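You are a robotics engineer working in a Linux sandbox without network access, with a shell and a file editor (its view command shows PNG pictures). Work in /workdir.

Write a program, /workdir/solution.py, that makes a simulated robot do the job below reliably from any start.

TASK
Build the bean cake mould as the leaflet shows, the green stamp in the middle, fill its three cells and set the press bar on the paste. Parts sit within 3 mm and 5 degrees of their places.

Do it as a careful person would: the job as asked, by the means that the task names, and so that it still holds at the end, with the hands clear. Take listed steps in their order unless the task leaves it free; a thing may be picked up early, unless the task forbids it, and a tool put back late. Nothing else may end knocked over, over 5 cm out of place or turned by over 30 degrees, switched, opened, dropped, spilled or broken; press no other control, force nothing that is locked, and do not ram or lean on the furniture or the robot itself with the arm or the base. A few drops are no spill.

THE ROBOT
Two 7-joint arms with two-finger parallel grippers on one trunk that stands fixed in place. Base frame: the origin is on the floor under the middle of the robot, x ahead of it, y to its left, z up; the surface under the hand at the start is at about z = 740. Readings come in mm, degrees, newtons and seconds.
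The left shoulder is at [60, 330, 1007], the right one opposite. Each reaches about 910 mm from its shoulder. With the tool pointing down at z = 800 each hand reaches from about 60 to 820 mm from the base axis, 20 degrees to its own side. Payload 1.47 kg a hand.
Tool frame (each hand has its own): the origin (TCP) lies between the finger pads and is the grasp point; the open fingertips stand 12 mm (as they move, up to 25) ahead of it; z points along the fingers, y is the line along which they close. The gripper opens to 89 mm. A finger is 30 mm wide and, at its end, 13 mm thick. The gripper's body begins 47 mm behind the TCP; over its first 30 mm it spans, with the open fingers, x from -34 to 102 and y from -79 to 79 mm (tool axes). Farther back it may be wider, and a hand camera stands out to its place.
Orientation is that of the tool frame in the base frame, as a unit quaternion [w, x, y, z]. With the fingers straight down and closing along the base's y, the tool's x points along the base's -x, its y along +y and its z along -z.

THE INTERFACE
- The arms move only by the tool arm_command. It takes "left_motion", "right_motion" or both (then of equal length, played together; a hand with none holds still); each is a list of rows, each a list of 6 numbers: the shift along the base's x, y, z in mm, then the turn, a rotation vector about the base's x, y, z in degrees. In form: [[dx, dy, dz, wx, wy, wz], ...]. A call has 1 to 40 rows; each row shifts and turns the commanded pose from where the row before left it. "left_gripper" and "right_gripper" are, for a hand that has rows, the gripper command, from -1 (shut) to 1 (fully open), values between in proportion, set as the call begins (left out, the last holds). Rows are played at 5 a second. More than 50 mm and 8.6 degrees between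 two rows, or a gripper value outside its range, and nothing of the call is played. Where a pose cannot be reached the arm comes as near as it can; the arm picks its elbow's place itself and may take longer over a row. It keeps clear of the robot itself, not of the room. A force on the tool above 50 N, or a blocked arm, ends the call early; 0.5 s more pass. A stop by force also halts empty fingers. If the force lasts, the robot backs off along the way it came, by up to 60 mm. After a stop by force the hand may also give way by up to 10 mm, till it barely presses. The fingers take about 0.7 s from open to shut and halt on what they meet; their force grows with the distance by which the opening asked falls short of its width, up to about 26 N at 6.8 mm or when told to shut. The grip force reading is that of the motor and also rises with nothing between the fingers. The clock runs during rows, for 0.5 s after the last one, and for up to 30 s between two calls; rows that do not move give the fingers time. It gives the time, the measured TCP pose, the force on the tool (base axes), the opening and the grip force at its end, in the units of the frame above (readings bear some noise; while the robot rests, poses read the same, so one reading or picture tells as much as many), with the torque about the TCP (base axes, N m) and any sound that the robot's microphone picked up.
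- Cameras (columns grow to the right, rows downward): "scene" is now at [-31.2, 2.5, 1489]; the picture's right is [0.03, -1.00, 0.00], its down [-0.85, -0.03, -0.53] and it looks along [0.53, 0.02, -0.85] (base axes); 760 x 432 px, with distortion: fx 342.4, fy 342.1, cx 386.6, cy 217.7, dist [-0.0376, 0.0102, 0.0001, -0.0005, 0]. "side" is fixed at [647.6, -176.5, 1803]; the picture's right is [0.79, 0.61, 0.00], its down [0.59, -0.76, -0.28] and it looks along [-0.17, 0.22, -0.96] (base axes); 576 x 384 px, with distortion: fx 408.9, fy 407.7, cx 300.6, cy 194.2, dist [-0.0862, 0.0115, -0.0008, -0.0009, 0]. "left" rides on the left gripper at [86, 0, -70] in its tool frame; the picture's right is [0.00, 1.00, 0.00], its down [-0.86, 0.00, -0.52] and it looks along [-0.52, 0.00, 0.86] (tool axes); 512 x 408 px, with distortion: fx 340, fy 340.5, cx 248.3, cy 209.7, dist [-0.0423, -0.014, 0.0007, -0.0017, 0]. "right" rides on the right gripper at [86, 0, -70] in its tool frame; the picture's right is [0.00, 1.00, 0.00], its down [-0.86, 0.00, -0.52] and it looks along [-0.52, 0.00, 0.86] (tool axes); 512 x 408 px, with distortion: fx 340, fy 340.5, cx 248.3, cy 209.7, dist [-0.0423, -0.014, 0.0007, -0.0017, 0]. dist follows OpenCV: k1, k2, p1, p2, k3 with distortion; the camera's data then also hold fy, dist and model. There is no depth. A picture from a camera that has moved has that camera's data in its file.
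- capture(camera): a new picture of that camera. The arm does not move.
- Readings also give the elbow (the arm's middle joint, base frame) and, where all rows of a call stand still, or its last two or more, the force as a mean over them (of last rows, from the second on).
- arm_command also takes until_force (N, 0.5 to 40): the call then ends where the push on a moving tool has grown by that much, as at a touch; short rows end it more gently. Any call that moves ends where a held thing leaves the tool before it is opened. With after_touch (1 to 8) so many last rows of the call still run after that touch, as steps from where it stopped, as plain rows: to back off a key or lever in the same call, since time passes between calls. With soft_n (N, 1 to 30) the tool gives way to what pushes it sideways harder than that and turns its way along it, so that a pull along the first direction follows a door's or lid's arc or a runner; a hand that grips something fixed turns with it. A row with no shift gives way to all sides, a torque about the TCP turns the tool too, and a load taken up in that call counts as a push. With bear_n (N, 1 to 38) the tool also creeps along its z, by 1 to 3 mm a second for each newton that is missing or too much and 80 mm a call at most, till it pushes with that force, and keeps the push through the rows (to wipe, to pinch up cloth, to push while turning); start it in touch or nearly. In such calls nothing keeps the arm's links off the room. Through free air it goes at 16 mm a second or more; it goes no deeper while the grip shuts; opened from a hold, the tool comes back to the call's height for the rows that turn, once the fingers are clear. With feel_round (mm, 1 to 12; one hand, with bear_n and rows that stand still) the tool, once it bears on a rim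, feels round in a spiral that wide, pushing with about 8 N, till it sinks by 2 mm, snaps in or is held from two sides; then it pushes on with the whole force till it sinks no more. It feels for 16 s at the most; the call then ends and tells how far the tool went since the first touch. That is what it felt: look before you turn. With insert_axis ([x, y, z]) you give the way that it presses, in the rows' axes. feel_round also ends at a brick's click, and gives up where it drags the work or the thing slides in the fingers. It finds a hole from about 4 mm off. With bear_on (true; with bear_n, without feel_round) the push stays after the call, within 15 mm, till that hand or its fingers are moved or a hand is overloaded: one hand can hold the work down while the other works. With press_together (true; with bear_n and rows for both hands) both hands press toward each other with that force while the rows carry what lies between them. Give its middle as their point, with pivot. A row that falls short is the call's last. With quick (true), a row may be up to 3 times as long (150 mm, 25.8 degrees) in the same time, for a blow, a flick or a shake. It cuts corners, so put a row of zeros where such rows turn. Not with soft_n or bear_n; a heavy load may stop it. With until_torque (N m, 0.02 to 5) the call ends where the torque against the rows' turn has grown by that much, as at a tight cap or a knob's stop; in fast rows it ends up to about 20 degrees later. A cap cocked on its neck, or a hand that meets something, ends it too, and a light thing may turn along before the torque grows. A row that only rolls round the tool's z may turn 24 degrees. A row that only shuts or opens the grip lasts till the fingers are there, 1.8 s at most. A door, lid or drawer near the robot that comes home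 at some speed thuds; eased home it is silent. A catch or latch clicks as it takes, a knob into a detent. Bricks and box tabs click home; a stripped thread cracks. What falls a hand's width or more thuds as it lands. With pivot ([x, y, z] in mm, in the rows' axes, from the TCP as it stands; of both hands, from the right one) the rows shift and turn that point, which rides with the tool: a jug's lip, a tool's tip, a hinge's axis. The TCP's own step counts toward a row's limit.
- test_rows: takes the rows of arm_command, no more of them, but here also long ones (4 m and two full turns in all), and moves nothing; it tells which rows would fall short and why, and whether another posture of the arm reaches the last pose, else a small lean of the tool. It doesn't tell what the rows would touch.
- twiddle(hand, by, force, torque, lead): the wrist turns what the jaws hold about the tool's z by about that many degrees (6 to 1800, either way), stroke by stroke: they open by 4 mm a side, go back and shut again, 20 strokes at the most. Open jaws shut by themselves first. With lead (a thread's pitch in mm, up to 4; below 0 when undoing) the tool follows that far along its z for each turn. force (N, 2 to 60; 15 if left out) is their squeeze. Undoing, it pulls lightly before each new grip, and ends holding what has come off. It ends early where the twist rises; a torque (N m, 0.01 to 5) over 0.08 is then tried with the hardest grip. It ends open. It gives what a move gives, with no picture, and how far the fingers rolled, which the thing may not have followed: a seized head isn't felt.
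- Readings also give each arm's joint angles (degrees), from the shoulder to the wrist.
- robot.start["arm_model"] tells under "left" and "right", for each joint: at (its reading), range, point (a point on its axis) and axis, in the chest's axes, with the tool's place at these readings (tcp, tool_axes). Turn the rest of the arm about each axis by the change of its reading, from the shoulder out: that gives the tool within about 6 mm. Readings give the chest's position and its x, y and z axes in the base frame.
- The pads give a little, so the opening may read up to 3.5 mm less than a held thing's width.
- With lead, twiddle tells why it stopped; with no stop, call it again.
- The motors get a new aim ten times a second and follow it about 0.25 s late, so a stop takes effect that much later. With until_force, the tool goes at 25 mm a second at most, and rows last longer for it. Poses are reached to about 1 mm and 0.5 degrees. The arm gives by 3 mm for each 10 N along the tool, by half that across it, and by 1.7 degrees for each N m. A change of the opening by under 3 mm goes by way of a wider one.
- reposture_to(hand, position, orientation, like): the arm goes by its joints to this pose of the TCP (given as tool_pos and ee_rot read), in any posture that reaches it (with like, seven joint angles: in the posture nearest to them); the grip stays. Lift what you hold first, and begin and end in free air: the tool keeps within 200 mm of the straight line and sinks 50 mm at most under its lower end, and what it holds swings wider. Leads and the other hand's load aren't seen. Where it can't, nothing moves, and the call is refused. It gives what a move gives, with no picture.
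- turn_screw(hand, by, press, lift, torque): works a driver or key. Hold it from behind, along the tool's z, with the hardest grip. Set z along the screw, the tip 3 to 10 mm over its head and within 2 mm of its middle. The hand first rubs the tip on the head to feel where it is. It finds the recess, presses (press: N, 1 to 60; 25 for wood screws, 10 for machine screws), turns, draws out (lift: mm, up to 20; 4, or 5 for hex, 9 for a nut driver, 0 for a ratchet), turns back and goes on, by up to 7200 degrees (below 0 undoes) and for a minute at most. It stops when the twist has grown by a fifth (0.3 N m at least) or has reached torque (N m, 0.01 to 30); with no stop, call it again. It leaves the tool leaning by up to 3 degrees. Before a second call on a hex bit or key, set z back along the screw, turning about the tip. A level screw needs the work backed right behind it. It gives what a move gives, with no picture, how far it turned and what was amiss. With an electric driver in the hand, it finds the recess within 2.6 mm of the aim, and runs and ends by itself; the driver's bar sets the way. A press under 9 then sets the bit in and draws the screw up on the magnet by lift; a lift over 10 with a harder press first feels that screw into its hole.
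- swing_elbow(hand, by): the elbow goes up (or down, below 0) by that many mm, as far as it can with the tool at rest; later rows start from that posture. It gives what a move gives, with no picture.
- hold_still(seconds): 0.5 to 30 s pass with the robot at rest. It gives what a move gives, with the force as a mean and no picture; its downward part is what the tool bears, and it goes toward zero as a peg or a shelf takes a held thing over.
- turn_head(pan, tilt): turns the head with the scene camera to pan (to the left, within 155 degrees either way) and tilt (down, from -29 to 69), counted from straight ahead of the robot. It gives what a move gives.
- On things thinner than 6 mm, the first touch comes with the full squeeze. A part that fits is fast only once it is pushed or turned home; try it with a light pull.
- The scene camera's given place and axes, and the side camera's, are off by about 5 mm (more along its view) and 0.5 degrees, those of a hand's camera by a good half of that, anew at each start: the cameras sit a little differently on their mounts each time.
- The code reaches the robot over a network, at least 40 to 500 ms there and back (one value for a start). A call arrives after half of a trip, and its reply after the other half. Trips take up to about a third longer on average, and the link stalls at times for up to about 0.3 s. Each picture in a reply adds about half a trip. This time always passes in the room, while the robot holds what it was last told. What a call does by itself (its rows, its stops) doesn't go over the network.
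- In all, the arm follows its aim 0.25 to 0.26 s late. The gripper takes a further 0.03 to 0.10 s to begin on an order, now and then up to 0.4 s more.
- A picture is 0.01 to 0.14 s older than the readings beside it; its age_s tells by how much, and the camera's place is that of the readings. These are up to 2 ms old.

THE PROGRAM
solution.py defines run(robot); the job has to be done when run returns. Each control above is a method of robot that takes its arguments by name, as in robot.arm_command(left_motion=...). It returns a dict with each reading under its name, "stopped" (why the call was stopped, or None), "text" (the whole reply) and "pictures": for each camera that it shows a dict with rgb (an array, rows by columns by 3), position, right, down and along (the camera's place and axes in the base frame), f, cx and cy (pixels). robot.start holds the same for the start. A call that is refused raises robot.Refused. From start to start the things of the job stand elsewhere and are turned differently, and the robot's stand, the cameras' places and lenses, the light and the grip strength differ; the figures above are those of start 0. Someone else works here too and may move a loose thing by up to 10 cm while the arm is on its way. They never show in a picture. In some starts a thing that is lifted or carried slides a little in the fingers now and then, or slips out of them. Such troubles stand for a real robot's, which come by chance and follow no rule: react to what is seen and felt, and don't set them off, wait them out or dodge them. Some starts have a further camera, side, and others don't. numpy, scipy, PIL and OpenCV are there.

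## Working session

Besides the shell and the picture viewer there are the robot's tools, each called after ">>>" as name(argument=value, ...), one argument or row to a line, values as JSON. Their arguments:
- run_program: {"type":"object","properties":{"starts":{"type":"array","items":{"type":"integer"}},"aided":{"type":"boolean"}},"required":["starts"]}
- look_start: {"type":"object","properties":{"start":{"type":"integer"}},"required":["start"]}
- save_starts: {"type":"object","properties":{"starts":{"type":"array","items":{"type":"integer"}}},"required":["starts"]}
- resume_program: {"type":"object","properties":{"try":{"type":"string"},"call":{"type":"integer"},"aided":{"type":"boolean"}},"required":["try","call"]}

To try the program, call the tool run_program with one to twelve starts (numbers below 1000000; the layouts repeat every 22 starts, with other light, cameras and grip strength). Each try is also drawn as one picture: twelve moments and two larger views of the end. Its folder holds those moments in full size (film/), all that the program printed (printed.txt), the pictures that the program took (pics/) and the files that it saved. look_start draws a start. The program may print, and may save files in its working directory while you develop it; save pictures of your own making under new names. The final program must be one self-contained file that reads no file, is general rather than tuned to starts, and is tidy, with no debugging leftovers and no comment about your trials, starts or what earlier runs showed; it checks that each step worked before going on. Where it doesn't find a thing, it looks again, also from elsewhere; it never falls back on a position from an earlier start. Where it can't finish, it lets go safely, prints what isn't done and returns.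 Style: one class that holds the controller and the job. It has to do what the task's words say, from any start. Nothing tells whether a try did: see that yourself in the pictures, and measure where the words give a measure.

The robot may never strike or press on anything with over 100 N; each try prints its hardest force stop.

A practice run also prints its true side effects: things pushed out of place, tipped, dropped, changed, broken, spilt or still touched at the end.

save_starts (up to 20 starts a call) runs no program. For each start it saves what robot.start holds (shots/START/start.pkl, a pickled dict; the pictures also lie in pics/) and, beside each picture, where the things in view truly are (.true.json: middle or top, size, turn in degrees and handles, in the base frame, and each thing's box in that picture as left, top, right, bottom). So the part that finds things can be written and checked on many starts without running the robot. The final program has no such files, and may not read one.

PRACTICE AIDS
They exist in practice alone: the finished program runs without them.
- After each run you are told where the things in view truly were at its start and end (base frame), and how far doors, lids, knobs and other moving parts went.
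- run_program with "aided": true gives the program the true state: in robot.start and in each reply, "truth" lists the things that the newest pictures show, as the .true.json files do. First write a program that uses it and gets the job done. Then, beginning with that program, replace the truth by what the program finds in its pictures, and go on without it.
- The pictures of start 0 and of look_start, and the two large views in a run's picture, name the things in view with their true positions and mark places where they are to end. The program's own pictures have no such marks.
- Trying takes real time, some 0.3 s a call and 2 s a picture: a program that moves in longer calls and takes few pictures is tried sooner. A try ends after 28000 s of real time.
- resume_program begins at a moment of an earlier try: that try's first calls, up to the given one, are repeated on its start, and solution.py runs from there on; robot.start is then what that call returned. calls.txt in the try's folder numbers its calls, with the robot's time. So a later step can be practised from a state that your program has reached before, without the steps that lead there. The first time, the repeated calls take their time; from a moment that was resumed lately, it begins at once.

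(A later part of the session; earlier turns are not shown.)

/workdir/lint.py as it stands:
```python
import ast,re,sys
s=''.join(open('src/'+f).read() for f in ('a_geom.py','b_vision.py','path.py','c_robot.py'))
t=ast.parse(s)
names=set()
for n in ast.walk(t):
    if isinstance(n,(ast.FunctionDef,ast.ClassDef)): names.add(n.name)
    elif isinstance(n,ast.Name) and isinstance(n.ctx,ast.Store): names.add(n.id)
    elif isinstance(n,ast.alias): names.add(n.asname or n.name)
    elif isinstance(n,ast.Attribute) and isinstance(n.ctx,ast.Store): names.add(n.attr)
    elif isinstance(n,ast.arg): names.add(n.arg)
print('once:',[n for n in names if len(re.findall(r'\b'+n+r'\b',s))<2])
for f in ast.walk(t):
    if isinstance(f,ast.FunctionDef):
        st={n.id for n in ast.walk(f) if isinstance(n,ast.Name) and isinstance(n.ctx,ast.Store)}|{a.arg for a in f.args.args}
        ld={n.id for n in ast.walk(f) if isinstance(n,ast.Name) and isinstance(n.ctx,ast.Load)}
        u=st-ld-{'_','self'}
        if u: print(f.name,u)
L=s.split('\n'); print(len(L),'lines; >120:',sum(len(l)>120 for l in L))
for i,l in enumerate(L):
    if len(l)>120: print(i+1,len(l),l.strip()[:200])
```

```bash
cd /workdir && rm -rf src_bak6 && cp -r src src_bak6 && cat src/a_geom.py src/path.py
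```

```text
"""Builds the bean cake mould: stamps, rails, cross slats, paste blocks, press bar.

Each part is found by fitting a model of its edges to the hand cameras' pictures. A held part and
the board are measured in one picture, the part is lowered under a force guard, and its seat is
checked before the next part is taken. Lengths are in mm, angles in degrees, poses are 4 x 4.
"""
from contextlib import suppress
from functools import lru_cache
from itertools import chain, islice, product
from types import SimpleNamespace

import cv2
import numpy as np
from numpy.linalg import inv, norm
from scipy.optimize import least_squares
from scipy.spatial.transform import Rotation

TABLE_Z = 740.0
BOARD_TOP = 25.1
POST_X, POST_TOP = 122.0, 112.0
FULL_OPENING = 89.0
SIDE = {"left": 1, "right": -1}


# ---------------------------------------------------------------- poses and boxes

def pose(position=(0, 0, 0), turn=(0, 0, 0)):
    matrix = np.eye(4)
    matrix[:3, :3] = Rotation.from_rotvec(turn, degrees=True).as_matrix()
    matrix[:3, 3] = position
    return matrix


def shift(x=0.0, y=0.0, z=0.0):
    return pose((x, y, z))


def spin(x=0.0, y=0.0, z=0.0):
    return pose(turn=(x, y, z))


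def turn_of(matrix):
    return Rotation.from_matrix(matrix[:3, :3]).as_rotvec(degrees=True)


def twist_of(matrix):
    return np.r_[matrix[:3, 3], turn_of(matrix)]


def yaw_of(matrix):
    return np.degrees(np.arctan2(matrix[1, 0], matrix[0, 0]))


def tilt_of(matrix):
    return np.degrees(np.arccos(np.clip(matrix[2, 2], -1, 1)))


def mapped(matrix, points):
    return np.asarray(points) @ matrix[:3, :3].T + matrix[:3, 3]


def unit(vectors):
    return vectors / np.maximum(norm(vectors, axis=-1, keepdims=True), 1e-9)


def tool_pose(position, heading=0.0, lean=0.0):
    """Fingers down, the camera looking towards the heading, the tips leaning that way."""
    return pose(position) @ spin(z=heading) @ spin(y=180 - lean)


def box(x, y, z):
    """Low and high corner; a single number stands for a span of that much to either side."""
    return np.array([(-s, s) if np.isscalar(s) else sorted(s) for s in (x, y, z)], float).T


def corners(boxes):
    return np.array([corner for one in boxes for corner in product(*one.T)])


def box_distance(boxes, points):
    """The least distance of the points from the boxes, below zero inside."""
    beyond = np.maximum(boxes[:, 0] - points[:, None], points[:, None] - boxes[:, 1])
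    return np.min(norm(np.maximum(beyond, 0), axis=2) + np.minimum(beyond.max(2), 0), initial=np.inf)


def hidden(boxes, points, eye, margin):
    """For each point, whether one of the boxes, grown by the margin, stands between it and the eye."""
    ray = np.where(np.abs(eye - points) < 1e-9, 1e-9, eye - points)[:, None]
    low = (boxes[:, 0] - margin - points[:, None]) / ray
    high = (boxes[:, 1] + margin - points[:, None]) / ray
    enter, leave = np.minimum(low, high).max(2), np.maximum(low, high).min(2)
    return ((leave > enter) & (leave > 0) & (enter < 1)).any(1)


# ---------------------------------------------------------------- shapes

def rectangle(half_x, half_y, x=0.0, y=0.0):
    return np.array([(-half_x, -half_y), (half_x, -half_y), (half_x, half_y), (-half_x, half_y)]) + (x, y)


def circle(radius, x):
    angles = np.radians(np.arange(0, 360, 15))
    return np.c_[x + radius * np.cos(angles), radius * np.sin(angles)]


def prism(outline, low, high, radius=0.0, rims=(0, 1), sides=True, step=3.0):
    """Samples on the edges of an outline (anticlockwise; clockwise for a hole) drawn out along z.

    A sample is a row of five vectors: point, tangent, both faces' normals, and the edge's radius.
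    """
    def spaced(length):
        count = max(1, int((length - 2 * radius) / step))
        return radius + (length - 2 * radius) * (np.arange(count) + 0.8) / (count + 0.6)

    points = np.c_[outline, np.zeros(len(outline))]
    spans = np.roll(points, -1, 0) - points
    up = np.array([0.0, 0.0, 1.0])
    normals = np.cross(unit(spans), up)
    rows = []
    for point, span, normal, before in zip(points, spans, normals, np.roll(normals, 1, 0)):
        for rim, along in product(rims, spaced(norm(span))):
            place = point + along * unit(span) + (low, high)[rim] * up
            rows.append([place, unit(span), normal, (2 * rim - 1) * up, [radius] * 3])
        if sides and np.cross(before, normal)[2] > 0:
            rounding = [radius if abs(before @ normal) < 0.1 else 0.0] * 3
            rows += [[point + (low + z) * up, up, before, normal, rounding] for z in spaced(high - low)]
    return np.array(rows)


def box_edges(one, radius=0.0, step=3.0):
    outline = rectangle(*(one[1, :2] - one[0, :2]) / 2, *one[:, :2].mean(0))
    return prism(outline, *one[:, 2], radius, step=step)


def make_shape(colour, hull, boxes, edges):
    """The hull serves the coarse search, the edges the fine fit, the boxes hiding and clearance."""
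    edges = np.concatenate(edges)
    step = np.clip(np.ptp(hull, axis=0).max() / 10, 7, 20)
    return SimpleNamespace(colour=colour, hull=hull, boxes=np.array(boxes), edges=edges,
                           outline=box_edges(hull, step=step), middle=hull.mean(0),
                           points=np.r_[edges[::2, 0], corners(boxes)])


def notched_shape(colour, length, thickness, height, notches, width, from_top):
    depth, chamfer = 15.3, 1.5
    outline = [(-length / 2, 0), (length / 2, 0), (length / 2, height)]
    for x in sorted(notches, reverse=True):
        side = [(width / 2 + chamfer, height), (width / 2, height - chamfer), (width / 2, height - depth)]
        outline += [(x + u, z) for u, z in side] + [(x - u, z) for u, z in side[::-1]]
    outline.append((-length / 2, height))
    ends = [-length / 2] + [x + s * width / 2 for x in sorted(notches) for s in (-1, 1)] + [length / 2]
    back, teeth = (0, height - depth), (height - depth, height)
    if not from_top:
        outline = [(x, height - z) for x, z in outline[::-1]]
        back, teeth = (depth, height), (0, depth)
    boxes = [box(length / 2, thickness / 2, back)]
    boxes += [box(span, thickness / 2, teeth) for span in zip(ends[::2], ends[1::2])]
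    edges = prism(outline, -thickness / 2, thickness / 2, 0.6, step=2.0)[:, :, [0, 2, 1]]
    return make_shape(colour, box(length / 2, thickness / 2, (0, height)), boxes, [edges])


def board_shape():
    slab = box(144.8, 74.8, (1, BOARD_TOP))
    hollows = [rectangle(18.75, 18.75, x=x) for x in (-60, 0, 60)]
    hollows += [rectangle(108.75, 6.75, y=y) for y in (-31, 31)]
    edges = [box_edges(slab, step=4.0)]
    edges += [prism(hollow[::-1], 0, BOARD_TOP, rims=(1,), sides=False, step=4.0) for hollow in hollows]
    edges += [prism(circle(5, x), BOARD_TOP + 3, 100, rims=(), step=4.0) for x in (-POST_X, POST_X)]
    posts = [box((x - 4.5, x + 4.5), 4.5, (BOARD_TOP, POST_TOP)) for x in (-POST_X, POST_X)]
    return make_shape("wood", slab, [slab] + posts, edges)


def stamp_shape(colour):
    plate = box(23.5, 23.5, (5, 14))
    edges = [box_edges(plate, 0.8, step=2.0), prism(rectangle(18, 18), 0, 5, rims=(0,), sides=False)]
    if colour == "black":
        diamond = 5.6 * np.array([(1, 0), (0, 1), (-1, 0), (0, -1)])
        places = product((-13.6, 0, 13.6), repeat=2)
        edges += [prism(diamond + place, 14, 14.9, rims=(1,), sides=False) for place in places]
    return make_shape(colour, plate, [plate, box(18, 18, (0, 5))], edges)


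def paste_shape():
    block = box(20.9, 20.9, (0, 33.8))
    return make_shape("yellow", block, [block], [box_edges(block, 2.8, step=2.0)])


def bar_shape():
    beam, handle = box(108, 22, (12, 26)), box(40, 11, (16, 50))
    pads = [box((x - 22, x + 22), 22, (0, 12)) for x in (-60, 0, 60)]
    edges = [box_edges(beam, 2.0), box_edges(handle, 5.0)] + [box_edges(pad, 0.5) for pad in pads]
    edges += [prism(circle(18, x), 12, 26) for x in (-POST_X, POST_X)]
    edges += [prism(circle(7.4, x)[::-1], 12, 26, rims=(1,), sides=False) for x in (-POST_X, POST_X)]
    eyes = [box((x - 15, x + 15), 15, (12, 26)) for x in (-POST_X, POST_X)]
    return make_shape("wood", box(138, 21, (10, 26)), [beam, handle] + pads + eyes, edges)


def tray_shape():
    """Only the rim counts: it can stop a finger."""
    rims = [box(120, (s * 38.5, s * 42.5), (0, 9)) for s in (-1, 1)]
    rims += [box((s * 116, s * 120), 42.5, (0, 9)) for s in (-1, 1)]
    edges = prism(rectangle(120, 42.5), 0, 8, rims=(1,), sides=False)
    return make_shape("tray", box(118, 40.5, (4, 8)), rims, [edges[(np.abs(edges[:, 0, :2]) < (108, 30)).any(1)]])


def joined_shape(base, parts):
    """One shape of a base and the parts (shape, pose) that sit squarely on it."""
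    boxes, edges = list(base.boxes), [base.edges]
    for shape, where in parts:
        moved = [mapped(where, corners([one])) for one in shape.boxes]
        boxes += [np.sort(points, 0).reshape(2, 4, 3).mean(1) for points in moved]
        turned = shape.edges[:, :4] @ where[:3, :3].T
        turned[:, 0] += where[:3, 3]
        edges.append(np.concatenate([turned, shape.edges[:, 4:]], 1))
    return make_shape(base.colour, base.hull, boxes, edges)


def solid_shape(boxes, step):
    hull = np.array([boxes[:, 0].min(0), boxes[:, 1].max(0)])
    return make_shape(None, hull, boxes, [box_edges(one, step=step) for one in boxes])


def gap_between(shape, where, other, other_where):
    """The least distance between two shapes, below zero where they overlap; 40 at most."""
    gap = 40.0
    for first, second, relative in ((shape, other, inv(where) @ other_where), (other, shape, inv(other_where) @ where)):
        points = mapped(relative, second.points)
        near = ((points > first.boxes[:, 0].min(0) - gap) & (points < first.boxes[:, 1].max(0) + gap)).all(1)
        gap = min(gap, box_distance(first.boxes, points[near]))
    return gap


def height_map(things, middle, margin=0, half=600):
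    """A function that gives the height of the table, or of the things on it, within a margin of points."""
    grid, origin = np.full((2 * half, 2 * half), TABLE_Z, np.float32), middle[:2] - half
    blocks = [mapped(where, corners([one])) for shape, where in things for one in shape.boxes]
    for block in sorted(blocks, key=lambda points: points[:, 2].max()):
        cv2.fillConvexPoly(grid, cv2.convexHull((block[:, :2] - origin).astype(np.int32)), block[:, 2].max())
    grid = cv2.dilate(grid, cv2.getStructuringElement(cv2.MORPH_ELLIPSE, (2 * margin + 1,) * 2))

    def heights(points):
        cells = np.clip(points[..., :2] - origin, 0, 2 * half - 1).astype(np.int32)
        return grid[cells[..., 1], cells[..., 0]]
    return heights


RESTS = [spin(), spin(x=90), spin(x=-90), spin(x=180), spin(y=90), spin(y=-90)]
SHAPES = {
    "board": board_shape(),
    "press bar": bar_shape(),
    "rail": notched_shape("tan wood", 216, 12, 35, (-90, -30, 30, 90), 11.2, from_top=True),
    "slat": notched_shape("pale wood", 110, 10, 30, (-31, 31), 13.2, from_top=False),
    "paste": paste_shape(),
    "tray": tray_shape(),
    "green stamp": stamp_shape("green"),
    "red stamp": stamp_shape("red"),
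    "black stamp": stamp_shape("black"),
}
LEAFLET_SLOPE = 26.0
LEAFLET = solid_shape(np.array([box((z * np.tan(np.radians(LEAFLET_SLOPE)) - 8, 200), 218, (z, z + 30))
                                for z in range(0, 265, 30)]), 20.0)


def tip_reach(opening):
    """How far the fingertips stand ahead of the TCP: they ride on a parallelogram of 55 mm links."""
    return np.sqrt(55 ** 2 - (opening / 2 - 9) ** 2) - 30


def finger_boxes(opening):
    tip, inner = tip_reach(opening), opening / 2
    layers = [(15, 0, 7, 0, 44), (9, 7, 14, 3, 44), (16, 2, 19, 37, 75), (14, 19, 32, 48, 75)]
    return np.array([box(half, (s * (inner + near), s * (inner + far)), (tip - front, tip - back))
                     for half, near, far, front, back in layers for s in (-1, 1)])


@lru_cache
def hand_shape(opening):
    body = [box(30, 50, (-85, -46)), box((-56, 40), 52, (-160, -85)), box(9, 79, (-90, -44)),
            box((70, 104), 16, (-100, -59)), box((40, 90), 8, (-135, -80)), box(48, 48, (-290, -160))]
    return solid_shape(np.r_[finger_boxes(opening), body], 6.0)


def straight_path(start, end, step):
    """Poses from start (left out) to end, no farther apart than a step and 8 degrees."""
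    turn, travel = turn_of(inv(start) @ end), end[:3, 3] - start[:3, 3]
    count = int(np.ceil(max(1, norm(travel) / step, norm(turn) / 8)))
    return [shift(*share * travel) @ start @ spin(*share * turn) for share in np.arange(1, count + 1) / count]


def path_through(poses, step=35.0):
    return [one for start, end in zip(poses, poses[1:]) if not np.allclose(start, end)
            for one in straight_path(start, end, step)]


def rows_between(poses):
    return [np.r_[(after - before)[:3, 3], turn_of(after @ inv(before))].tolist()
            for before, after in zip(poses, poses[1:])]


def nearest_on_path(poses, tool):
    """Where on a path a stopped tool's commanded pose lies; the tool's own pose if it is far off."""
    fine = [poses[0]] + path_through(poses, 0.25)
    offsets = [norm((p - tool)[:3, 3]) + 50 * norm((p - tool)[:3, :3]) for p in fine]
    return fine[np.argmin(offsets)] if min(offsets) < 5 else tool


# ---------------------------------------------------------------- grips and seats

def make_grips(yaws, width, top, depth, offsets, leans, cants, extra_cost=0.0):
    """Ways to hold a part by its sides, the fingers' lowest corner at a depth under its top.

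    A lean is about the closing line. A cant is across it, so the part tilts as the pads close.
    """
    grips = []
    for yaw, offset, lean, cant in product(yaws, offsets, leans, cants):
        inside = (depth - 15 * np.sin(np.radians(abs(lean)))) / np.cos(np.radians(lean))
        middle = shift(offset, 0, top - depth / 2) @ spin(z=yaw)
        fingers = shift(z=depth / 2) @ spin(y=180 - lean) @ shift(z=inside - tip_reach(width))
        tilt = np.sin(np.radians(abs(cant)))
        rise = max(0.0, width / 2 * tilt - (top - depth / 2) * (1 - np.cos(np.radians(cant))))
        grips.append(SimpleNamespace(
            width=width, hold=middle @ fingers, take=shift(z=rise) @ middle @ spin(x=cant) @ fingers,
            opening=round(min(FULL_OPENING, width + 9 + 1.5 * depth * tilt)), cant=cant,
            release=round(width + (4 if width < 20 else 7)),
            cost=extra_cost + abs(offset) / 4 + max(-0.6 * lean, lean) + 2.5 * abs(cant)))
    return grips


def either_way(*values):
    return [0, *values, *(-value for value in values)]


QUARTERS, HALVES = (0, 90, 180, 270), (0, 180)
STAMP_GRIPS = make_grips(QUARTERS, 47, 14, 6.5, [0], either_way(6, 12), [0])
GRIPS = {
    "green stamp": STAMP_GRIPS, "red stamp": STAMP_GRIPS, "black stamp": STAMP_GRIPS,
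    "rail": make_grips(HALVES, 12, 35, 17, either_way(20, 45), either_way(10, 20), either_way(12, 24)),
    "slat": make_grips(HALVES, 10, 30, 16, either_way(7), either_way(10, 18, 24, 30, 36), either_way(12, 22, 32)),
    "paste": make_grips(QUARTERS, 42, 34, 12, [0], either_way(8, 16, 23, 30), either_way(8)),
    "press bar": (make_grips(HALVES, 22, 50, 20, [0], either_way(10, 20), either_way(6, 12))
                  + make_grips((90, 270), 80, 50, 20, [0], either_way(10, 20), [0], extra_cost=20)),
}


def all_round_grips(blocks, axes):
    """Ways to take a part that rests on any side, by one of its blocks, closing along one of its axes."""
    grips = []
    for block, rest, yaw in product(blocks, RESTS, QUARTERS):
        frame = shift(*block.mean(0)) @ inv(rest) @ spin(z=yaw)
        _, width, height = np.abs(frame[:3, :3].T @ np.ptp(block, axis=0)).round()
        if "xyz"[np.abs(frame[:3, 1]).argmax()] in axes:
            depth = min(height - 2.5, 17)
            for grip in make_grips([0], width, height, depth, [0], either_way(15, 30, 45), either_way(12)):
                grip.hold, grip.take = (frame @ shift(z=-height / 2) @ tool for tool in (grip.hold, grip.take))
                grips.append(grip)
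    return grips


ANY_GRIPS = {
    **{kind: all_round_grips([SHAPES[kind].hull], "xy") for kind in GRIPS if "stamp" in kind},
    "rail": all_round_grips([box((x - 20, x + 20), 6, (0, 35)) for x in (-60, 0, 60)], "yz"),
    "slat": all_round_grips([box((x - 15, x + 15), 5, (0, 30)) for x in (-40, 0, 40)], "yz"),
    "paste": all_round_grips([SHAPES["paste"].hull], "xyz"),
    "press bar": all_round_grips([box((x - 22, x + 22), 22, (0, 26)) for x in (-60, 60)], "yz"),
}


def press_grips(shape, where):
    """Ways to press on the top of a part with the lowest edge of the shut fingers."""
    heights = height_map([(shape, where)], where[:3, 3])
    for along, heading, lean in product(either_way(0.7), range(0, 360, 45), either_way(20, 40, 56)):
        point = mapped(where, shape.middle + (along * shape.hull[1, 0], 0, 0))
        point[2] = heights(point)
        tool = inv(where) @ tool_pose(point, heading, lean) @ shift(-15 * np.sign(lean), 0, -tip_reach(0))
        yield SimpleNamespace(hold=tool, take=tool, opening=0, release=0, cost=abs(lean) / 2 + 20 * abs(along))


def make_seat(kind, x, y, z, sink, turns, yaw=0.0, play=1.9):
    """A place on the board: how far the part sinks into it, the turns under which it fits alike, its play there."""
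    places = [shift(x, y, z) @ spin(z=yaw + turn) for turn in turns]
    return SimpleNamespace(kind=kind, places=places, sink=sink, play=play)


def make_job(part=None, hand=None, grip=None, cost=np.inf, seat=None, sink=0):
    """One trip of a hand with a part: to a seat (a pose on the board) or, without one, to a free place."""
    return SimpleNamespace(part=part, hand=hand, grip=grip, cost=cost, seat=seat, sink=sink,
                           held=grip and inv(grip.hold), origin=None, helper=None, meeting=None, drag=None)


# In the leaflet's order. The board's x points to the robot's left.
STAMP_PLACES = {"green stamp": 0, "red stamp": 60, "black stamp": -60}
SEATS = ([make_seat(kind, x, 0, 21, 5, QUARTERS) for kind, x in STAMP_PLACES.items()]
         + [make_seat("rail", 0, y, 21, 5, HALVES) for y in (-31, 31)]
         + [make_seat("slat", x, 0, 26, 30, HALVES, yaw=90) for x in (90, -90, 30, -30)]
         + [make_seat("paste", x, 0, 36, 20, QUARTERS) for x in (0, 60, -60)]
         + [make_seat("press bar", 0, 0, 70, 42, HALVES, play=2.9)])
LAYERS = (range(0, 3), range(3, 5), range(5, 9), range(9, 12), range(12, 13))
```

```bash
cd /workdir && cat src/b_vision.py
```

```text
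# ---------------------------------------------------------------- pictures

RESTING = (5, 5, 0.05, 0.02, 0.02, 5)  # the spread of a pose that can only slide and turn on its support


def white_of(rgb):
    """The colour of the white table in a picture, or None where too little of it shows."""
    pixels = rgb[::4, ::4].reshape(-1, 3).astype(np.float32)
    top = pixels.max(1)
    pale = (top - pixels.min(1) < 0.2 * top) & (top > 0.65 * np.percentile(top, 97))
    return np.median(pixels[pale], axis=0) if pale.mean() > 0.04 else None


def colour_maps(rgb, white, scale):
    """For each colour of a part, how well each pixel fits it, from 0 to 1 (scale: pixels a mm)."""
    balanced = cv2.GaussianBlur(rgb, (0, 0), 0.7) / white.astype(np.float32)
    hue, saturation, value = cv2.split(cv2.cvtColor(balanced, cv2.COLOR_RGB2HSV))
    hue = np.where(hue > 300, hue - 360, hue)

    def within(channel, low, high, soft):
        return np.clip(np.minimum(channel - low, high - channel) / soft + 0.5, 0, 1)

    def morph(field, kind, size):
        return cv2.morphologyEx(field, kind, np.ones((int(size * scale) | 1,) * 2))

    tinted = within(saturation, 0.2, 2, 0.1) * within(value, 0.1, 9, 0.05)
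    maps = {
        "tinted": tinted,
        "wood": within(saturation, 0.14, 2, 0.1) * within(value, 0.1, 9, 0.05) * within(hue, 3, 33, 4),
        "pale wood": tinted * within(hue, 31, 44, 4) * within(saturation, 0, 0.68, 0.1),
        "yellow": within(saturation, 0.33, 2, 0.1) * within(hue, 43, 66, 4),
        "green": within(saturation, 0.12, 2, 0.08) * within(hue, 80, 175, 10),
        "red": tinted * within(hue, -25, 6, 4),
        "gilt": tinted * within(hue, 26, 72, 4),
    }
    maps["tan wood"] = maps["wood"] * (0.55 + 0.45 * within(hue, 24.5, 40, 3))
    blue = within(saturation, 0.065, 0.3, 0.04) * within(hue, 200, 250, 10) * within(value, 0.98, 9, 0.1)
    maps["tray"] = morph(np.maximum(blue, maps["yellow"]), cv2.MORPH_CLOSE, 25)
    # The stamps bear gilt patterns. The black one turns grey in glare, so its pattern stands for it.
    warm = tinted * within(hue, 0, 100, 4)
    for name in ("green", "red"):
        maps[name] = np.maximum(maps[name], warm * morph(morph(maps[name], cv2.MORPH_OPEN, 2), cv2.MORPH_CLOSE, 46))
    taken = np.maximum(morph(warm, cv2.MORPH_OPEN, 16), np.maximum(maps["green"], maps["red"]))
    pattern = morph(tinted * within(hue, 28, 55, 4) * (1 - morph(taken, cv2.MORPH_DILATE, 5)), cv2.MORPH_CLOSE, 15)
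    between = pattern * (1 - morph(tinted, cv2.MORPH_DILATE, 2))
    level, share = (cv2.blur(field, (int(50 * scale),) * 2) for field in (value * between, between))
    plate = morph(pattern, cv2.MORPH_DILATE, 28) * within(value - level / (share + 1e-5), -1, 0.13, 0.1) * (1 - tinted)
    dark = morph(within(value, -1, 0.35, 0.1) * within(saturation, -1, 0.3, 0.1), cv2.MORPH_OPEN, 9)
    grey = 0.2 * within(value, -1, 0.8, 0.1) * (1 - tinted)
    maps["black"] = np.max([morph(pattern, cv2.MORPH_DILATE, 5), plate, dark, grey], axis=0)
    return maps


def project(view, points):
    """Pixels of points given in the camera's frame, and whether each lies in the picture."""
    depth = np.maximum(points[..., 2], 1e-3)
    x, y = np.clip(points[..., 0] / depth, -2, 2), np.clip(points[..., 1] / depth, -2, 2)
    k1, k2, p1, p2 = view.distortion
    r = x * x + y * y
    gain = 1 + r * (k1 + k2 * r)
    u = view.focal[0] * (x * gain + 2 * p1 * x * y + p2 * (r + 2 * x * x)) + view.centre[0]
    v = view.focal[1] * (y * gain + 2 * p2 * x * y + p1 * (r + 2 * y * y)) + view.centre[1]
    rows, columns = view.rgb.shape[:2]
    inside = (depth > 10) & (r < 2.5) & (u > 3) & (v > 3) & (u < columns - 4) & (v < rows - 4)
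    return np.stack([u, v], -1), inside


def covered(view, solids):
    """The pixels that solids (pose, boxes, margin) cover."""
    mask = np.zeros(view.rgb.shape[:2], np.uint8)
    for where, boxes, margin in solids:
        for one in boxes:
            points = mapped(inv(view.pose) @ where, corners([one + [[-margin], [margin]]]))
            pixels = points[:, :2] / np.maximum(points[:, 2:], 5) * view.focal + view.centre
            if points[:, 2].max() > 5:
                cv2.fillConvexPoly(mask, cv2.convexHull(pixels.round().astype(np.int32)), 1)
    return mask > 0


def colour_at(view, field, points):
    """A map's values at points in the camera's frame; NaN outside the picture."""
    pixels, inside = project(view, points)
    pixels = np.where(inside[..., None], pixels + 0.5, 0).astype(np.int32)
    return np.where(inside, field[pixels[..., 1], pixels[..., 0]], np.nan)


def facing(edges, eye):
    """Which edges face the eye, which of them are contours, and the way out of the shape there."""
    sight = unit(eye - edges[:, 0])
    first, second = (sight * edges[:, 2]).sum(-1), (sight * edges[:, 3]).sum(-1)
    contour = first * second < 0
    outward = np.where(contour[..., None], np.abs(second)[..., None] * edges[:, 2]
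                       + np.abs(first)[..., None] * edges[:, 3], edges[:, 2] + edges[:, 3])
    return np.maximum(first, second) > 0, contour, unit(outward)


def outline_scores(views, fields, shape, poses):
    """For each pose, how well the part's colour fills its contour and ends there (at most 1)."""
    edges = shape.outline.astype(np.float32)
    total, seen, expected = np.zeros((3, len(poses)))
    for view, field in zip(views, fields):
        local = (inv(view.pose) @ poses).astype(np.float32)
        back, origin = local[:, :3, :3].transpose(0, 2, 1), local[:, None, :3, 3]
        _, contour, outward = facing(edges, -origin @ local[:, :3, :3])
        step = np.maximum(3.0, 1.5 * origin[..., 2:] / view.focal[0]).astype(np.float32) * outward
        inner = colour_at(view, field, (edges[:, 0] - step) @ back + origin)
        outer = colour_at(view, field, (edges[:, 0] + step) @ back + origin)
        known = contour & ~np.isnan(inner)
        total += np.where(known, inner * (1 - 0.7 * np.nan_to_num(outer, nan=0.3)), 0).sum(1)
        seen += known.sum(1)
        expected = np.maximum(expected, contour.sum(1))
    return total / np.maximum(seen, 0.5 * expected)


def visible_edges(view, shape, where, solids):
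    """Points, tangents, ways out and weights of the edge samples that show in a view (in the part's frame)."""
    eye = (inv(where) @ view.pose)[:3, 3]
    shown, contour, outward = facing(shape.edges, eye)
    sharp = (shape.edges[:, 2] * shape.edges[:, 3]).sum(1) < 0.8
    keep = contour | (shown & sharp & (shape.edges[:, 4, 0] < 4))
    keep &= project(view, mapped(inv(view.pose) @ where, shape.edges[:, 0]))[1]
    edges, contour, outward = shape.edges[keep], contour[keep], outward[keep]
    keep = ~hidden(shape.boxes, edges[:, 0], eye, -0.1)
    for other, boxes, margin in solids:
        to_other = inv(other) @ where
        keep &= ~hidden(boxes, mapped(to_other, edges[:, 0]), mapped(to_other, eye), margin)
    points = edges[:, 0] + edges[:, 4] * (outward - edges[:, 2] - edges[:, 3])
    weights = np.where(contour, 1.0, 0.5 / np.maximum(1, edges[:, 4, 0]))
    return points[keep], edges[keep, 1], outward[keep], weights[keep]


def find_edges(view, field, pixels, normals, contour, reach):
    """Offset along each normal to the likeliest edge within reach pixels, its strength, the brightness there.

    On a contour, an edge where the part's colour ends counts for more.
    """
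    offsets = np.arange(-reach - 1.75, reach + 1.76, 0.25)

    def along(image, aside):
        start = pixels + aside * normals[:, ::-1] * (-1, 1)
        grid = (start[:, None] + offsets[:, None] * normals[:, None]).astype(np.float32)
        return cv2.remap(image, grid, None, cv2.INTER_CUBIC, borderMode=cv2.BORDER_REPLICATE)

    profile, colour = sum(along(view.rgb, aside) for aside in (-1, 0, 1))[:, 3:-3] / 3, along(field, 0)
    slope = norm(profile[:, 4:] - profile[:, :-4], axis=2)
    before, middle, after, offsets = slope[:, :-2], slope[:, 1:-1], slope[:, 2:], offsets[6:-6]
    merit = ((middle > before) & (middle >= after)) * np.sqrt(middle) * np.exp(-(offsets / reach) ** 2)
    merit *= 1 + 2 * contour[:, None] * np.clip(colour[:, :-12] - colour[:, 12:], 0, 1)
    best = np.arange(len(merit)), merit.argmax(1)
    bend = np.minimum(before[best] - 2 * middle[best] + after[best], -1e-6)
    fraction = np.clip(0.5 * (before[best] - after[best]) / bend, -1, 1)
    return offsets[best[1]] + 0.25 * fraction, middle[best] * (merit[best] > 0), profile.max((1, 2))


def edge_equations(view, shape, where, frame, solids, reach):
    """Per edge sample: how it moves (px) per twist about the frame; offset, weight, strength, direction."""
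    points, tangents, outward, weights = visible_edges(view, shape, where, view.hand + solids)
    if not len(points):
        return np.zeros((0, 10))
    lengthwise = np.abs(tangents[:, 0]) > 0.9
    to_frame, to_camera = inv(frame) @ where, inv(view.pose) @ frame
    points, tangents, outward = mapped(to_frame, points), tangents @ to_frame[:3, :3].T, outward @ to_frame[:3, :3].T
    in_camera = mapped(to_camera, points)
    pixels = project(view, in_camera)[0]
    rates = np.stack([project(view, in_camera + 0.01 * axis)[0] - pixels for axis in to_camera[:3, :3].T], -1) * 100
    normals = unit((rates @ tangents[..., None])[..., 0])[:, ::-1] * (-1, 1)
    normals *= np.where(normals[:, None] @ rates @ outward[..., None] < 0, -1, 1)[:, 0]
    gradient = (normals[:, None] @ rates)[:, 0]
    reach = np.clip(max(reach, 0.7) * view.focal[0] / np.median(in_camera[:, 2]), 2, 16)
    offsets, strength, brightness = find_edges(view, view.maps[shape.colour], pixels, normals, weights == 1, reach)
    weights = weights * np.sqrt(np.clip((brightness - 30) / 50, 0.05, 1))
    return np.c_[gradient, np.radians(np.cross(points, gradient)), offsets, weights, strength, lengthwise]


def fit_edges(views, shape, guess, frame, spread, solids=(), reaches=(4, 2.5, 1.5, 0.8, 0.5)):
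    """Refine a pose on the edges, held to the guess by its spread (six values about the frame).

    Gives the pose and its support: the share of its edges that the pictures confirm, of those along
    its length or of the others, whichever is less.
    """
    stiffness = np.diag(1.0 / np.square(spread))
    where = guess
    for reach in reaches:
        rows = np.concatenate([edge_equations(view, shape, where, frame, list(solids), reach) for view in views])
        if len(rows) < 15:
            return guess, 0.0
        rates, offsets, weights, strength, lengthwise = rows[:, :6], *rows[:, 6:].T
        drift = twist_of(inv(frame) @ where @ inv(guess) @ frame)
        step = np.zeros(6)
        for tolerance in np.maximum(0.35, np.percentile(np.abs(offsets), 75) * np.array([2, 1, 0.7, 0.5, 0.35])):
            trust = 4 * weights * np.clip((strength - 3) / 20, 0, 1) / (1 + ((offsets - rates @ step) / tolerance) ** 2)
            step = np.linalg.solve(rates.T * trust @ rates + stiffness, rates.T * trust @ offsets - stiffness @ drift)
        where = frame @ pose(step[:3], step[3:]) @ inv(frame) @ where
    agrees = (np.abs(offsets - rates @ step) < np.maximum(1.1, 0.6 * norm(rates[:, :3], axis=1))) & (strength > 5)
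    confirmed_weight, all_weight = (np.bincount(lengthwise.astype(int), weights ** 2 * some, 2) for some in (agrees, 1))
    overall = confirmed_weight.sum() / (all_weight.sum() + 2)
    return where, np.min((confirmed_weight + 3 * overall) / (all_weight + 3))


def colour_fields(views, colour, solids=()):
    """Each view's map of a colour, NaN where the hand or one of the solids covers it."""
    return [np.where(covered(view, view.hand + list(solids)), np.nan, view.maps[colour]) for view in views]


def twist_poses(twists):
    moves = np.tile(np.eye(4), (len(twists), 1, 1))
    moves[:, :3, :3] = Rotation.from_rotvec(twists[:, 3:], degrees=True).as_matrix()
    moves[:, :3, 3] = twists[:, :3]
    return moves


def grid_poses(start, frame, *steps):
    """The start pose moved about the frame by each combination of the steps (x, y, z and turns)."""
    return frame @ twist_poses(np.stack(np.meshgrid(*steps), -1).reshape(-1, 6).astype(float)) @ inv(frame) @ start


def steps(span, step):
    return np.arange(-span, span + step / 2, step)


def in_colour(views, fields, points):
    """Whether a point shows the colour in some view, and another colour in none."""
    values = np.array([colour_at(view, field, mapped(inv(view.pose), points)) for view, field in zip(views, fields)])
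    return (values > 0.4).any(0), ~(values < 0.15).any(0)


def table_poses(views, fields, shape, zone, step):
    """Poses of a part standing in a zone (a box) that the colour in the views leaves possible."""
    size = np.ptp(shape.hull, axis=0)
    x, y = np.meshgrid(*(np.arange(low, high, step) for low, high in zone.T[:2]))
    places = np.c_[x.ravel(), y.ravel(), np.full(x.size, zone[0, 2] + shape.middle[2])]
    places = places[np.logical_and(*in_colour(views, fields, places))]
    poses = []
    for yaw in np.arange(0, 90 if size[0] == size[1] else 180, min(7.5, 90 * step / size[0])):
        turned = spin(z=yaw) @ shift(*-shape.middle)
        keep = places
        for reach in (0.4, -0.4, 0.2, -0.2):
            keep = keep[in_colour(views, fields, keep + reach * size[0] * turned[:3, 0])[1]]
        beside = [in_colour(views, fields, keep + side * 1.5 * norm(size[1:]) * turned[:3, 1]) for side in (-1, 1)]
        keep = keep[~np.all(beside, axis=(0, 1))]
        some = np.tile(turned, (len(keep), 1, 1))
        some[:, :3, 3] += keep
        poses.append(some)
    return np.concatenate(poses)


def best_poses(views, fields, shape, poses, count, apart, least):
    """The best scoring poses, no two with both their ends nearer to each other than apart."""
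    scores = np.concatenate([np.zeros(0)] + [outline_scores(views, fields, shape, poses[i:i + 2000])
                                             for i in range(0, len(poses), 2000)])
    middles = poses[:, :3, :3] @ shape.middle + poses[:, :3, 3]
    axes = poses[:, :3, 0] * (shape.hull[1, 0] - shape.hull[1, 1])
    found = []
    while len(found) < count and scores.max(initial=0) > least:
        best = scores.argmax()
        found.append(poses[best])
        swing = np.minimum(norm(axes - axes[best], axis=1), norm(axes + axes[best], axis=1))
        scores[norm(middles - middles[best], axis=1) + swing < apart] = 0
    return found


def likeliest(fits, expected):
    """Of several fits (pose, support) the one with the most support; of like ones, the nearest to a pose."""
    return max(fits, key=lambda fit: fit[1] - 0.008 * norm(twist_of(inv(expected) @ fit[0])))


def best_fit(views, shape, guesses, spread, solids, reaches=(4, 2.5, 1.5, 0.8, 0.5)):
    """The likeliest edge fit from several guesses, the first of them the expected pose; and its support."""
    return likeliest([fit_edges(views, shape, guess, guess @ shift(*shape.middle), spread, solids, reaches)
                      for guess in guesses], guesses[0])


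def fit_near(views, shape, guess, solids, span, turn, spread=RESTING):
    """Search and fit a part within span mm and turn degrees of a guess, in the plane that it rests on."""
    if shape.colour == "yellow":
        spread = np.maximum(spread, (0, 0, 2, 0, 0, 0))  # paste may lie on the tray
    fields = colour_fields(views, shape.colour, solids)
    frame = shift(*mapped(guess, shape.middle))
    across, round_z = steps(span, max(1.0, span / 7)), steps(turn, turn / 4)
    poses = grid_poses(guess, frame, across, across, 0, 0, 0, round_z)
    guesses = [guess] + best_poses(views, fields, shape, poses, 3, 4, 0.3)
    if shape.hull[1, 0] > 50:
        guesses += [guesses[:2][-1] @ shift(along) for along in (-12, -6, 6, 12)]
    return best_fit(views, shape, guesses, spread, solids)


def find_parts(views, kind, zone, solids, count):
    """Poses of up to count parts of a kind that stand upright in a zone, the clearest first."""
    def free(where, others):
        return all(box_distance(boxes, mapped(inv(other) @ where, shape.points)) > margin - 3
                   for other, boxes, margin in others)

    shape = SHAPES[kind]
    fields = colour_fields(views, shape.colour, solids)
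    guesses = best_poses(views, fields, shape, table_poses(views, fields, shape, zone, 5.0), 10 * count + 5, 22, 0.4)
    found, clear = [], []
    for guess in islice((guess for guess in guesses if free(guess, clear)), 2 * count + 3):
        where, support = fit_near(views, shape, guess, solids, 4, 6)
        score = support * outline_scores(views, fields, shape, where[None])[0]
        if support > 0.6 and score > 0.4 and face_agrees(views, shape, where):
            found.append((score, where))
        if support > 0.8 and score > 0.55:
            clear.append((where, shape.boxes, 3))
    kept = []
    for _, where in sorted(found, key=lambda one: -one[0]):
        if free(where, kept + solids):
            kept.append((where, shape.boxes, 3))
    return [where for where, _, _ in kept[:count]]


def face_agrees(views, shape, where):
    """For a stamp, whether its gilt pattern shows just if the pose has it face up."""
    if shape.colour not in ("green", "red", "black") or abs(where[2, 2]) < 0.5:
        return True
    face = mapped(where, np.array(list(product(steps(16, 2), steps(16, 2), [14]))))
    gilt = np.array([colour_at(view, view.maps["gilt"], mapped(inv(view.pose), face)) for view in views])
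    return (np.nansum(gilt) > 0.08 * np.isfinite(gilt).sum()) == (where[2, 2] > 0)


def find_fallen(views, shape, last, things, scatter=70):
    """The pose of a part that lies in any way, on anything, round its last pose; None if it does not show."""
    things = [(other, where @ shift(25) if other is LEAFLET else where) for other, where in things]
    solids = [(where, other.boxes, -0.5) for other, where in things]
    fields = colour_fields(views, shape.colour)
    heights = height_map(things, mapped(last, shape.middle))
    core = np.concatenate([box_edges(one + [[2], [-2]], step=14.0)[:, 0] for one in shape.boxes])
    random = np.random.default_rng(0)

    def misfit(poses):
        """How much each pose floats in the air or reaches into other things."""
        points = core @ poses[:, :3, :3].transpose(0, 2, 1) + poses[:, None, :3, 3]
        above = points[..., 2] - heights(points)
        return 0.02 * np.maximum(0, above.min(1) - 7) + 1.5 * (above < -3.5).mean(1)

    def scores(poses):
        return outline_scores(views, fields, shape, poses) - misfit(poses)

    def turned(poses, turns):
        return poses @ shift(*shape.middle) @ turns @ shift(*-shape.middle)

    def rated(guesses):
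        where, support = best_fit(views, shape, guesses, (5, 5, 5, 10, 10, 10), solids)
        where, support = best_fit(views, shape, [where], (5, 5, 5, 10, 10, 10), solids)
        sound = misfit(where[None])[0] < 0.3 and face_agrees(views, shape, where)
        return sound * (support + 0.5 * scores(where[None])[0]), support * sound, where

    places = random.normal(mapped(last, shape.middle), scatter, (300000, 3))
    places[:, 2] = heights(places) + random.uniform(0, 45, len(places))
    places = places[np.logical_and(*in_colour(views, fields, places))]
    if not len(places):
        return None
    found = []
    for rest in RESTS:
        twists = np.c_[random.choice(places, 8000), np.zeros((8000, 2)), random.normal(yaw_of(last), 15, 8000)]
        twists[::2, 5] = random.uniform(-180, 180, 4000)
        leans = twist_poses(random.normal(0, (0, 0, 0, 10, 7, 0), (8000, 6)))
        poses = turned(twist_poses(twists) @ rest @ shift(*-shape.middle), leans)
        for keep, spread in ((120, 4), (60, 3), (30, 2), (15, 2), (8, 1), (4, 1)):
            poses = poses[np.argsort(-np.concatenate([scores(some) for some in np.array_split(poses, 4)]))[:keep]]
            nudges = twist_poses(random.normal(0, spread, (1200, 6)))
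            poses = np.r_[poses, turned(np.repeat(poses, 1200 // keep, 0), nudges)]
        found.append(rated(poses[:4]))
    for count, turns in ((2, RESTS[1:]), (1, [spin(x=roll) for roll in (0, -20, 20)])):
        for _, _, where in sorted(found, key=lambda one: -one[0])[:count]:
            found += [rated([turned(where, turn)]) for turn in turns]
    _, support, where = max(found, key=lambda one: one[0])
    if shape.colour == "yellow" and where[2, 2] < -0.3:
        where = turned(where, spin(x=180))
    return where if support > 0.55 else None


def confirmed(views, shape, where, solids):
    """Whether two of the views each show a part plainly at a pose."""
    def shows(view):
        middle = mapped(inv(view.pose) @ where, shape.middle)
        return project(view, middle)[1] and fit_edges([view], shape, where, where, [0.01] * 6, solids, [0.7])[1] > 0.65
    return sum(map(shows, views)) >= 2


def find_leaflet(views, board):
    """The leaflet's pose behind the board, known by its two rows of four brown drawings, or None."""
    def on_page(offsets):
        drawings = np.c_[[147, 49, -49, -147] * 2, [196] * 4 + [60, 60, 78, 72]]
        across, up = (drawings[:, None] + offsets).reshape(-1, 2).T
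        return mapped(spin(y=LEAFLET_SLOPE), np.c_[0 * up, across, up])

    drawn = on_page([(0, -8), (-28, -8), (28, 0), (-12, -12), (12, -5), (0, 8)])
    blank = on_page([(0, 45), (0, -38), (-49, 25), (49, -25), (-49, -35), (49, 40)])
    points, signs = np.r_[drawn, blank], np.repeat([1, -1], len(drawn))
    fields = colour_fields(views, "wood")
    best = shift(board[0, 3] + 260, board[1, 3], TABLE_Z)
    for reach, step in ((1.0, 12), (0.08, 3)):
        ahead, aside, turns = steps(180 * reach, step), steps(300 * reach, step), steps(2.5 * step, step / 2)
        poses = grid_poses(best, best, ahead, aside, 0, 0, 0, turns)
        scores = 0
        for view, field in zip(views, fields):
            local = inv(view.pose) @ poses
            values = colour_at(view, field, points @ local[:, :3, :3].transpose(0, 2, 1) + local[:, None, :3, 3])
            scores = scores + np.nansum((2 * values - 1) * signs, axis=1) / len(points)
        best = poses[scores.argmax()]
    return best if scores.max() > 0.5 else None


# ---------------------------------------------------------------- the arm

WRIST_LENGTH, WRIST_REACH = 246.0, 725.0


def arm_forward(arm, angles):
    """The tool's pose in the chest's frame, and how it moves (mm, degrees) per degree of each joint."""
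    axes, points = np.array(arm["axis"]), np.array(arm["point"])
    turns = Rotation.from_rotvec(axes * (angles - arm["at"])[:, None], degrees=True).as_matrix()
    rotation, offset = np.eye(3), np.zeros(3)
    for i, turn in enumerate(turns):
        offset = offset + rotation @ (points[i] - turn @ points[i])
        rotation = rotation @ turn
        axes[i], points[i] = rotation @ axes[i], rotation @ points[i] + offset
    tool = shift(*rotation @ arm["tcp"] + offset)
    tool[:3, :3] = rotation @ np.array(arm["tool_axes"]).T
    return tool, np.c_[np.radians(np.cross(axes, tool[:3, 3] - points)), axes].T


def arm_posture(arm, target):
    """Joint angles that reach a pose in the chest's frame with the elbow high and bent, or None."""
    limits = np.array(arm["range"]) + (8, -8)
    limits[3] = (40, 177)
    radial = target[:3, 3] - arm["point"][0]
    if norm(radial - WRIST_LENGTH * target[:3, 2]) > WRIST_REACH:
        return None
    guess = np.array([np.degrees(np.arctan2(radial[1], radial[0])) * arm["axis"][0][2], 10, 0, 100, 0, 65, 0])
    tool, rates = arm_forward(arm, guess)
    roll = (turn_of(target @ inv(tool)) @ rates[3:, 6] + 180) % 360 - 180
    for last in [roll] + [roll - 360 * np.sign(roll)] * int(abs(roll) > 140):
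        angles = np.r_[guess[:6], last]
        for _ in range(24):
            tool, rates = arm_forward(arm, angles)
            error = np.r_[target[:3, 3] - tool[:3, 3], turn_of(target @ inv(tool))]
            beyond = np.clip(angles, *limits.T) - angles
            rows = np.r_[rates, np.diag(3.0 * (beyond != 0)), 0.02 * np.eye(7)[2:3], 0.05 * np.eye(7)]
            step = np.linalg.lstsq(rows, np.r_[error, 3 * beyond, -0.02 * angles[2], np.zeros(7)], rcond=None)[0]
            angles = angles + step * min(1, 20 / np.abs(step).max())
            if np.abs(step).max() < 0.2:
                break
        if np.abs(error).max() < 0.7 and np.abs(beyond).max() < 2 and abs(angles[2]) < 75:
            return angles
    return None
```

```bash
cd /workdir && cat src/a_geom.py src/b_vision.py src/path.py src/c_robot.py > solution.py && python3 -m py_compile solution.py && python3 lint.py && grep -n "open(\|pickle\|truth\|print(" solution.py; md5sum solution.py; cp solution.py final_v1.py
```

```text
once: ['__init__']
1660 lines; >120: 0
1628:                print(f"The {job.part.kind} is tried again: {setback}.")
1651:            print(f"Stopped because {reason}. Not seated: {open_seats}.")
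bd9af86935eac0a10f30287bfc78732b  solution.py
```

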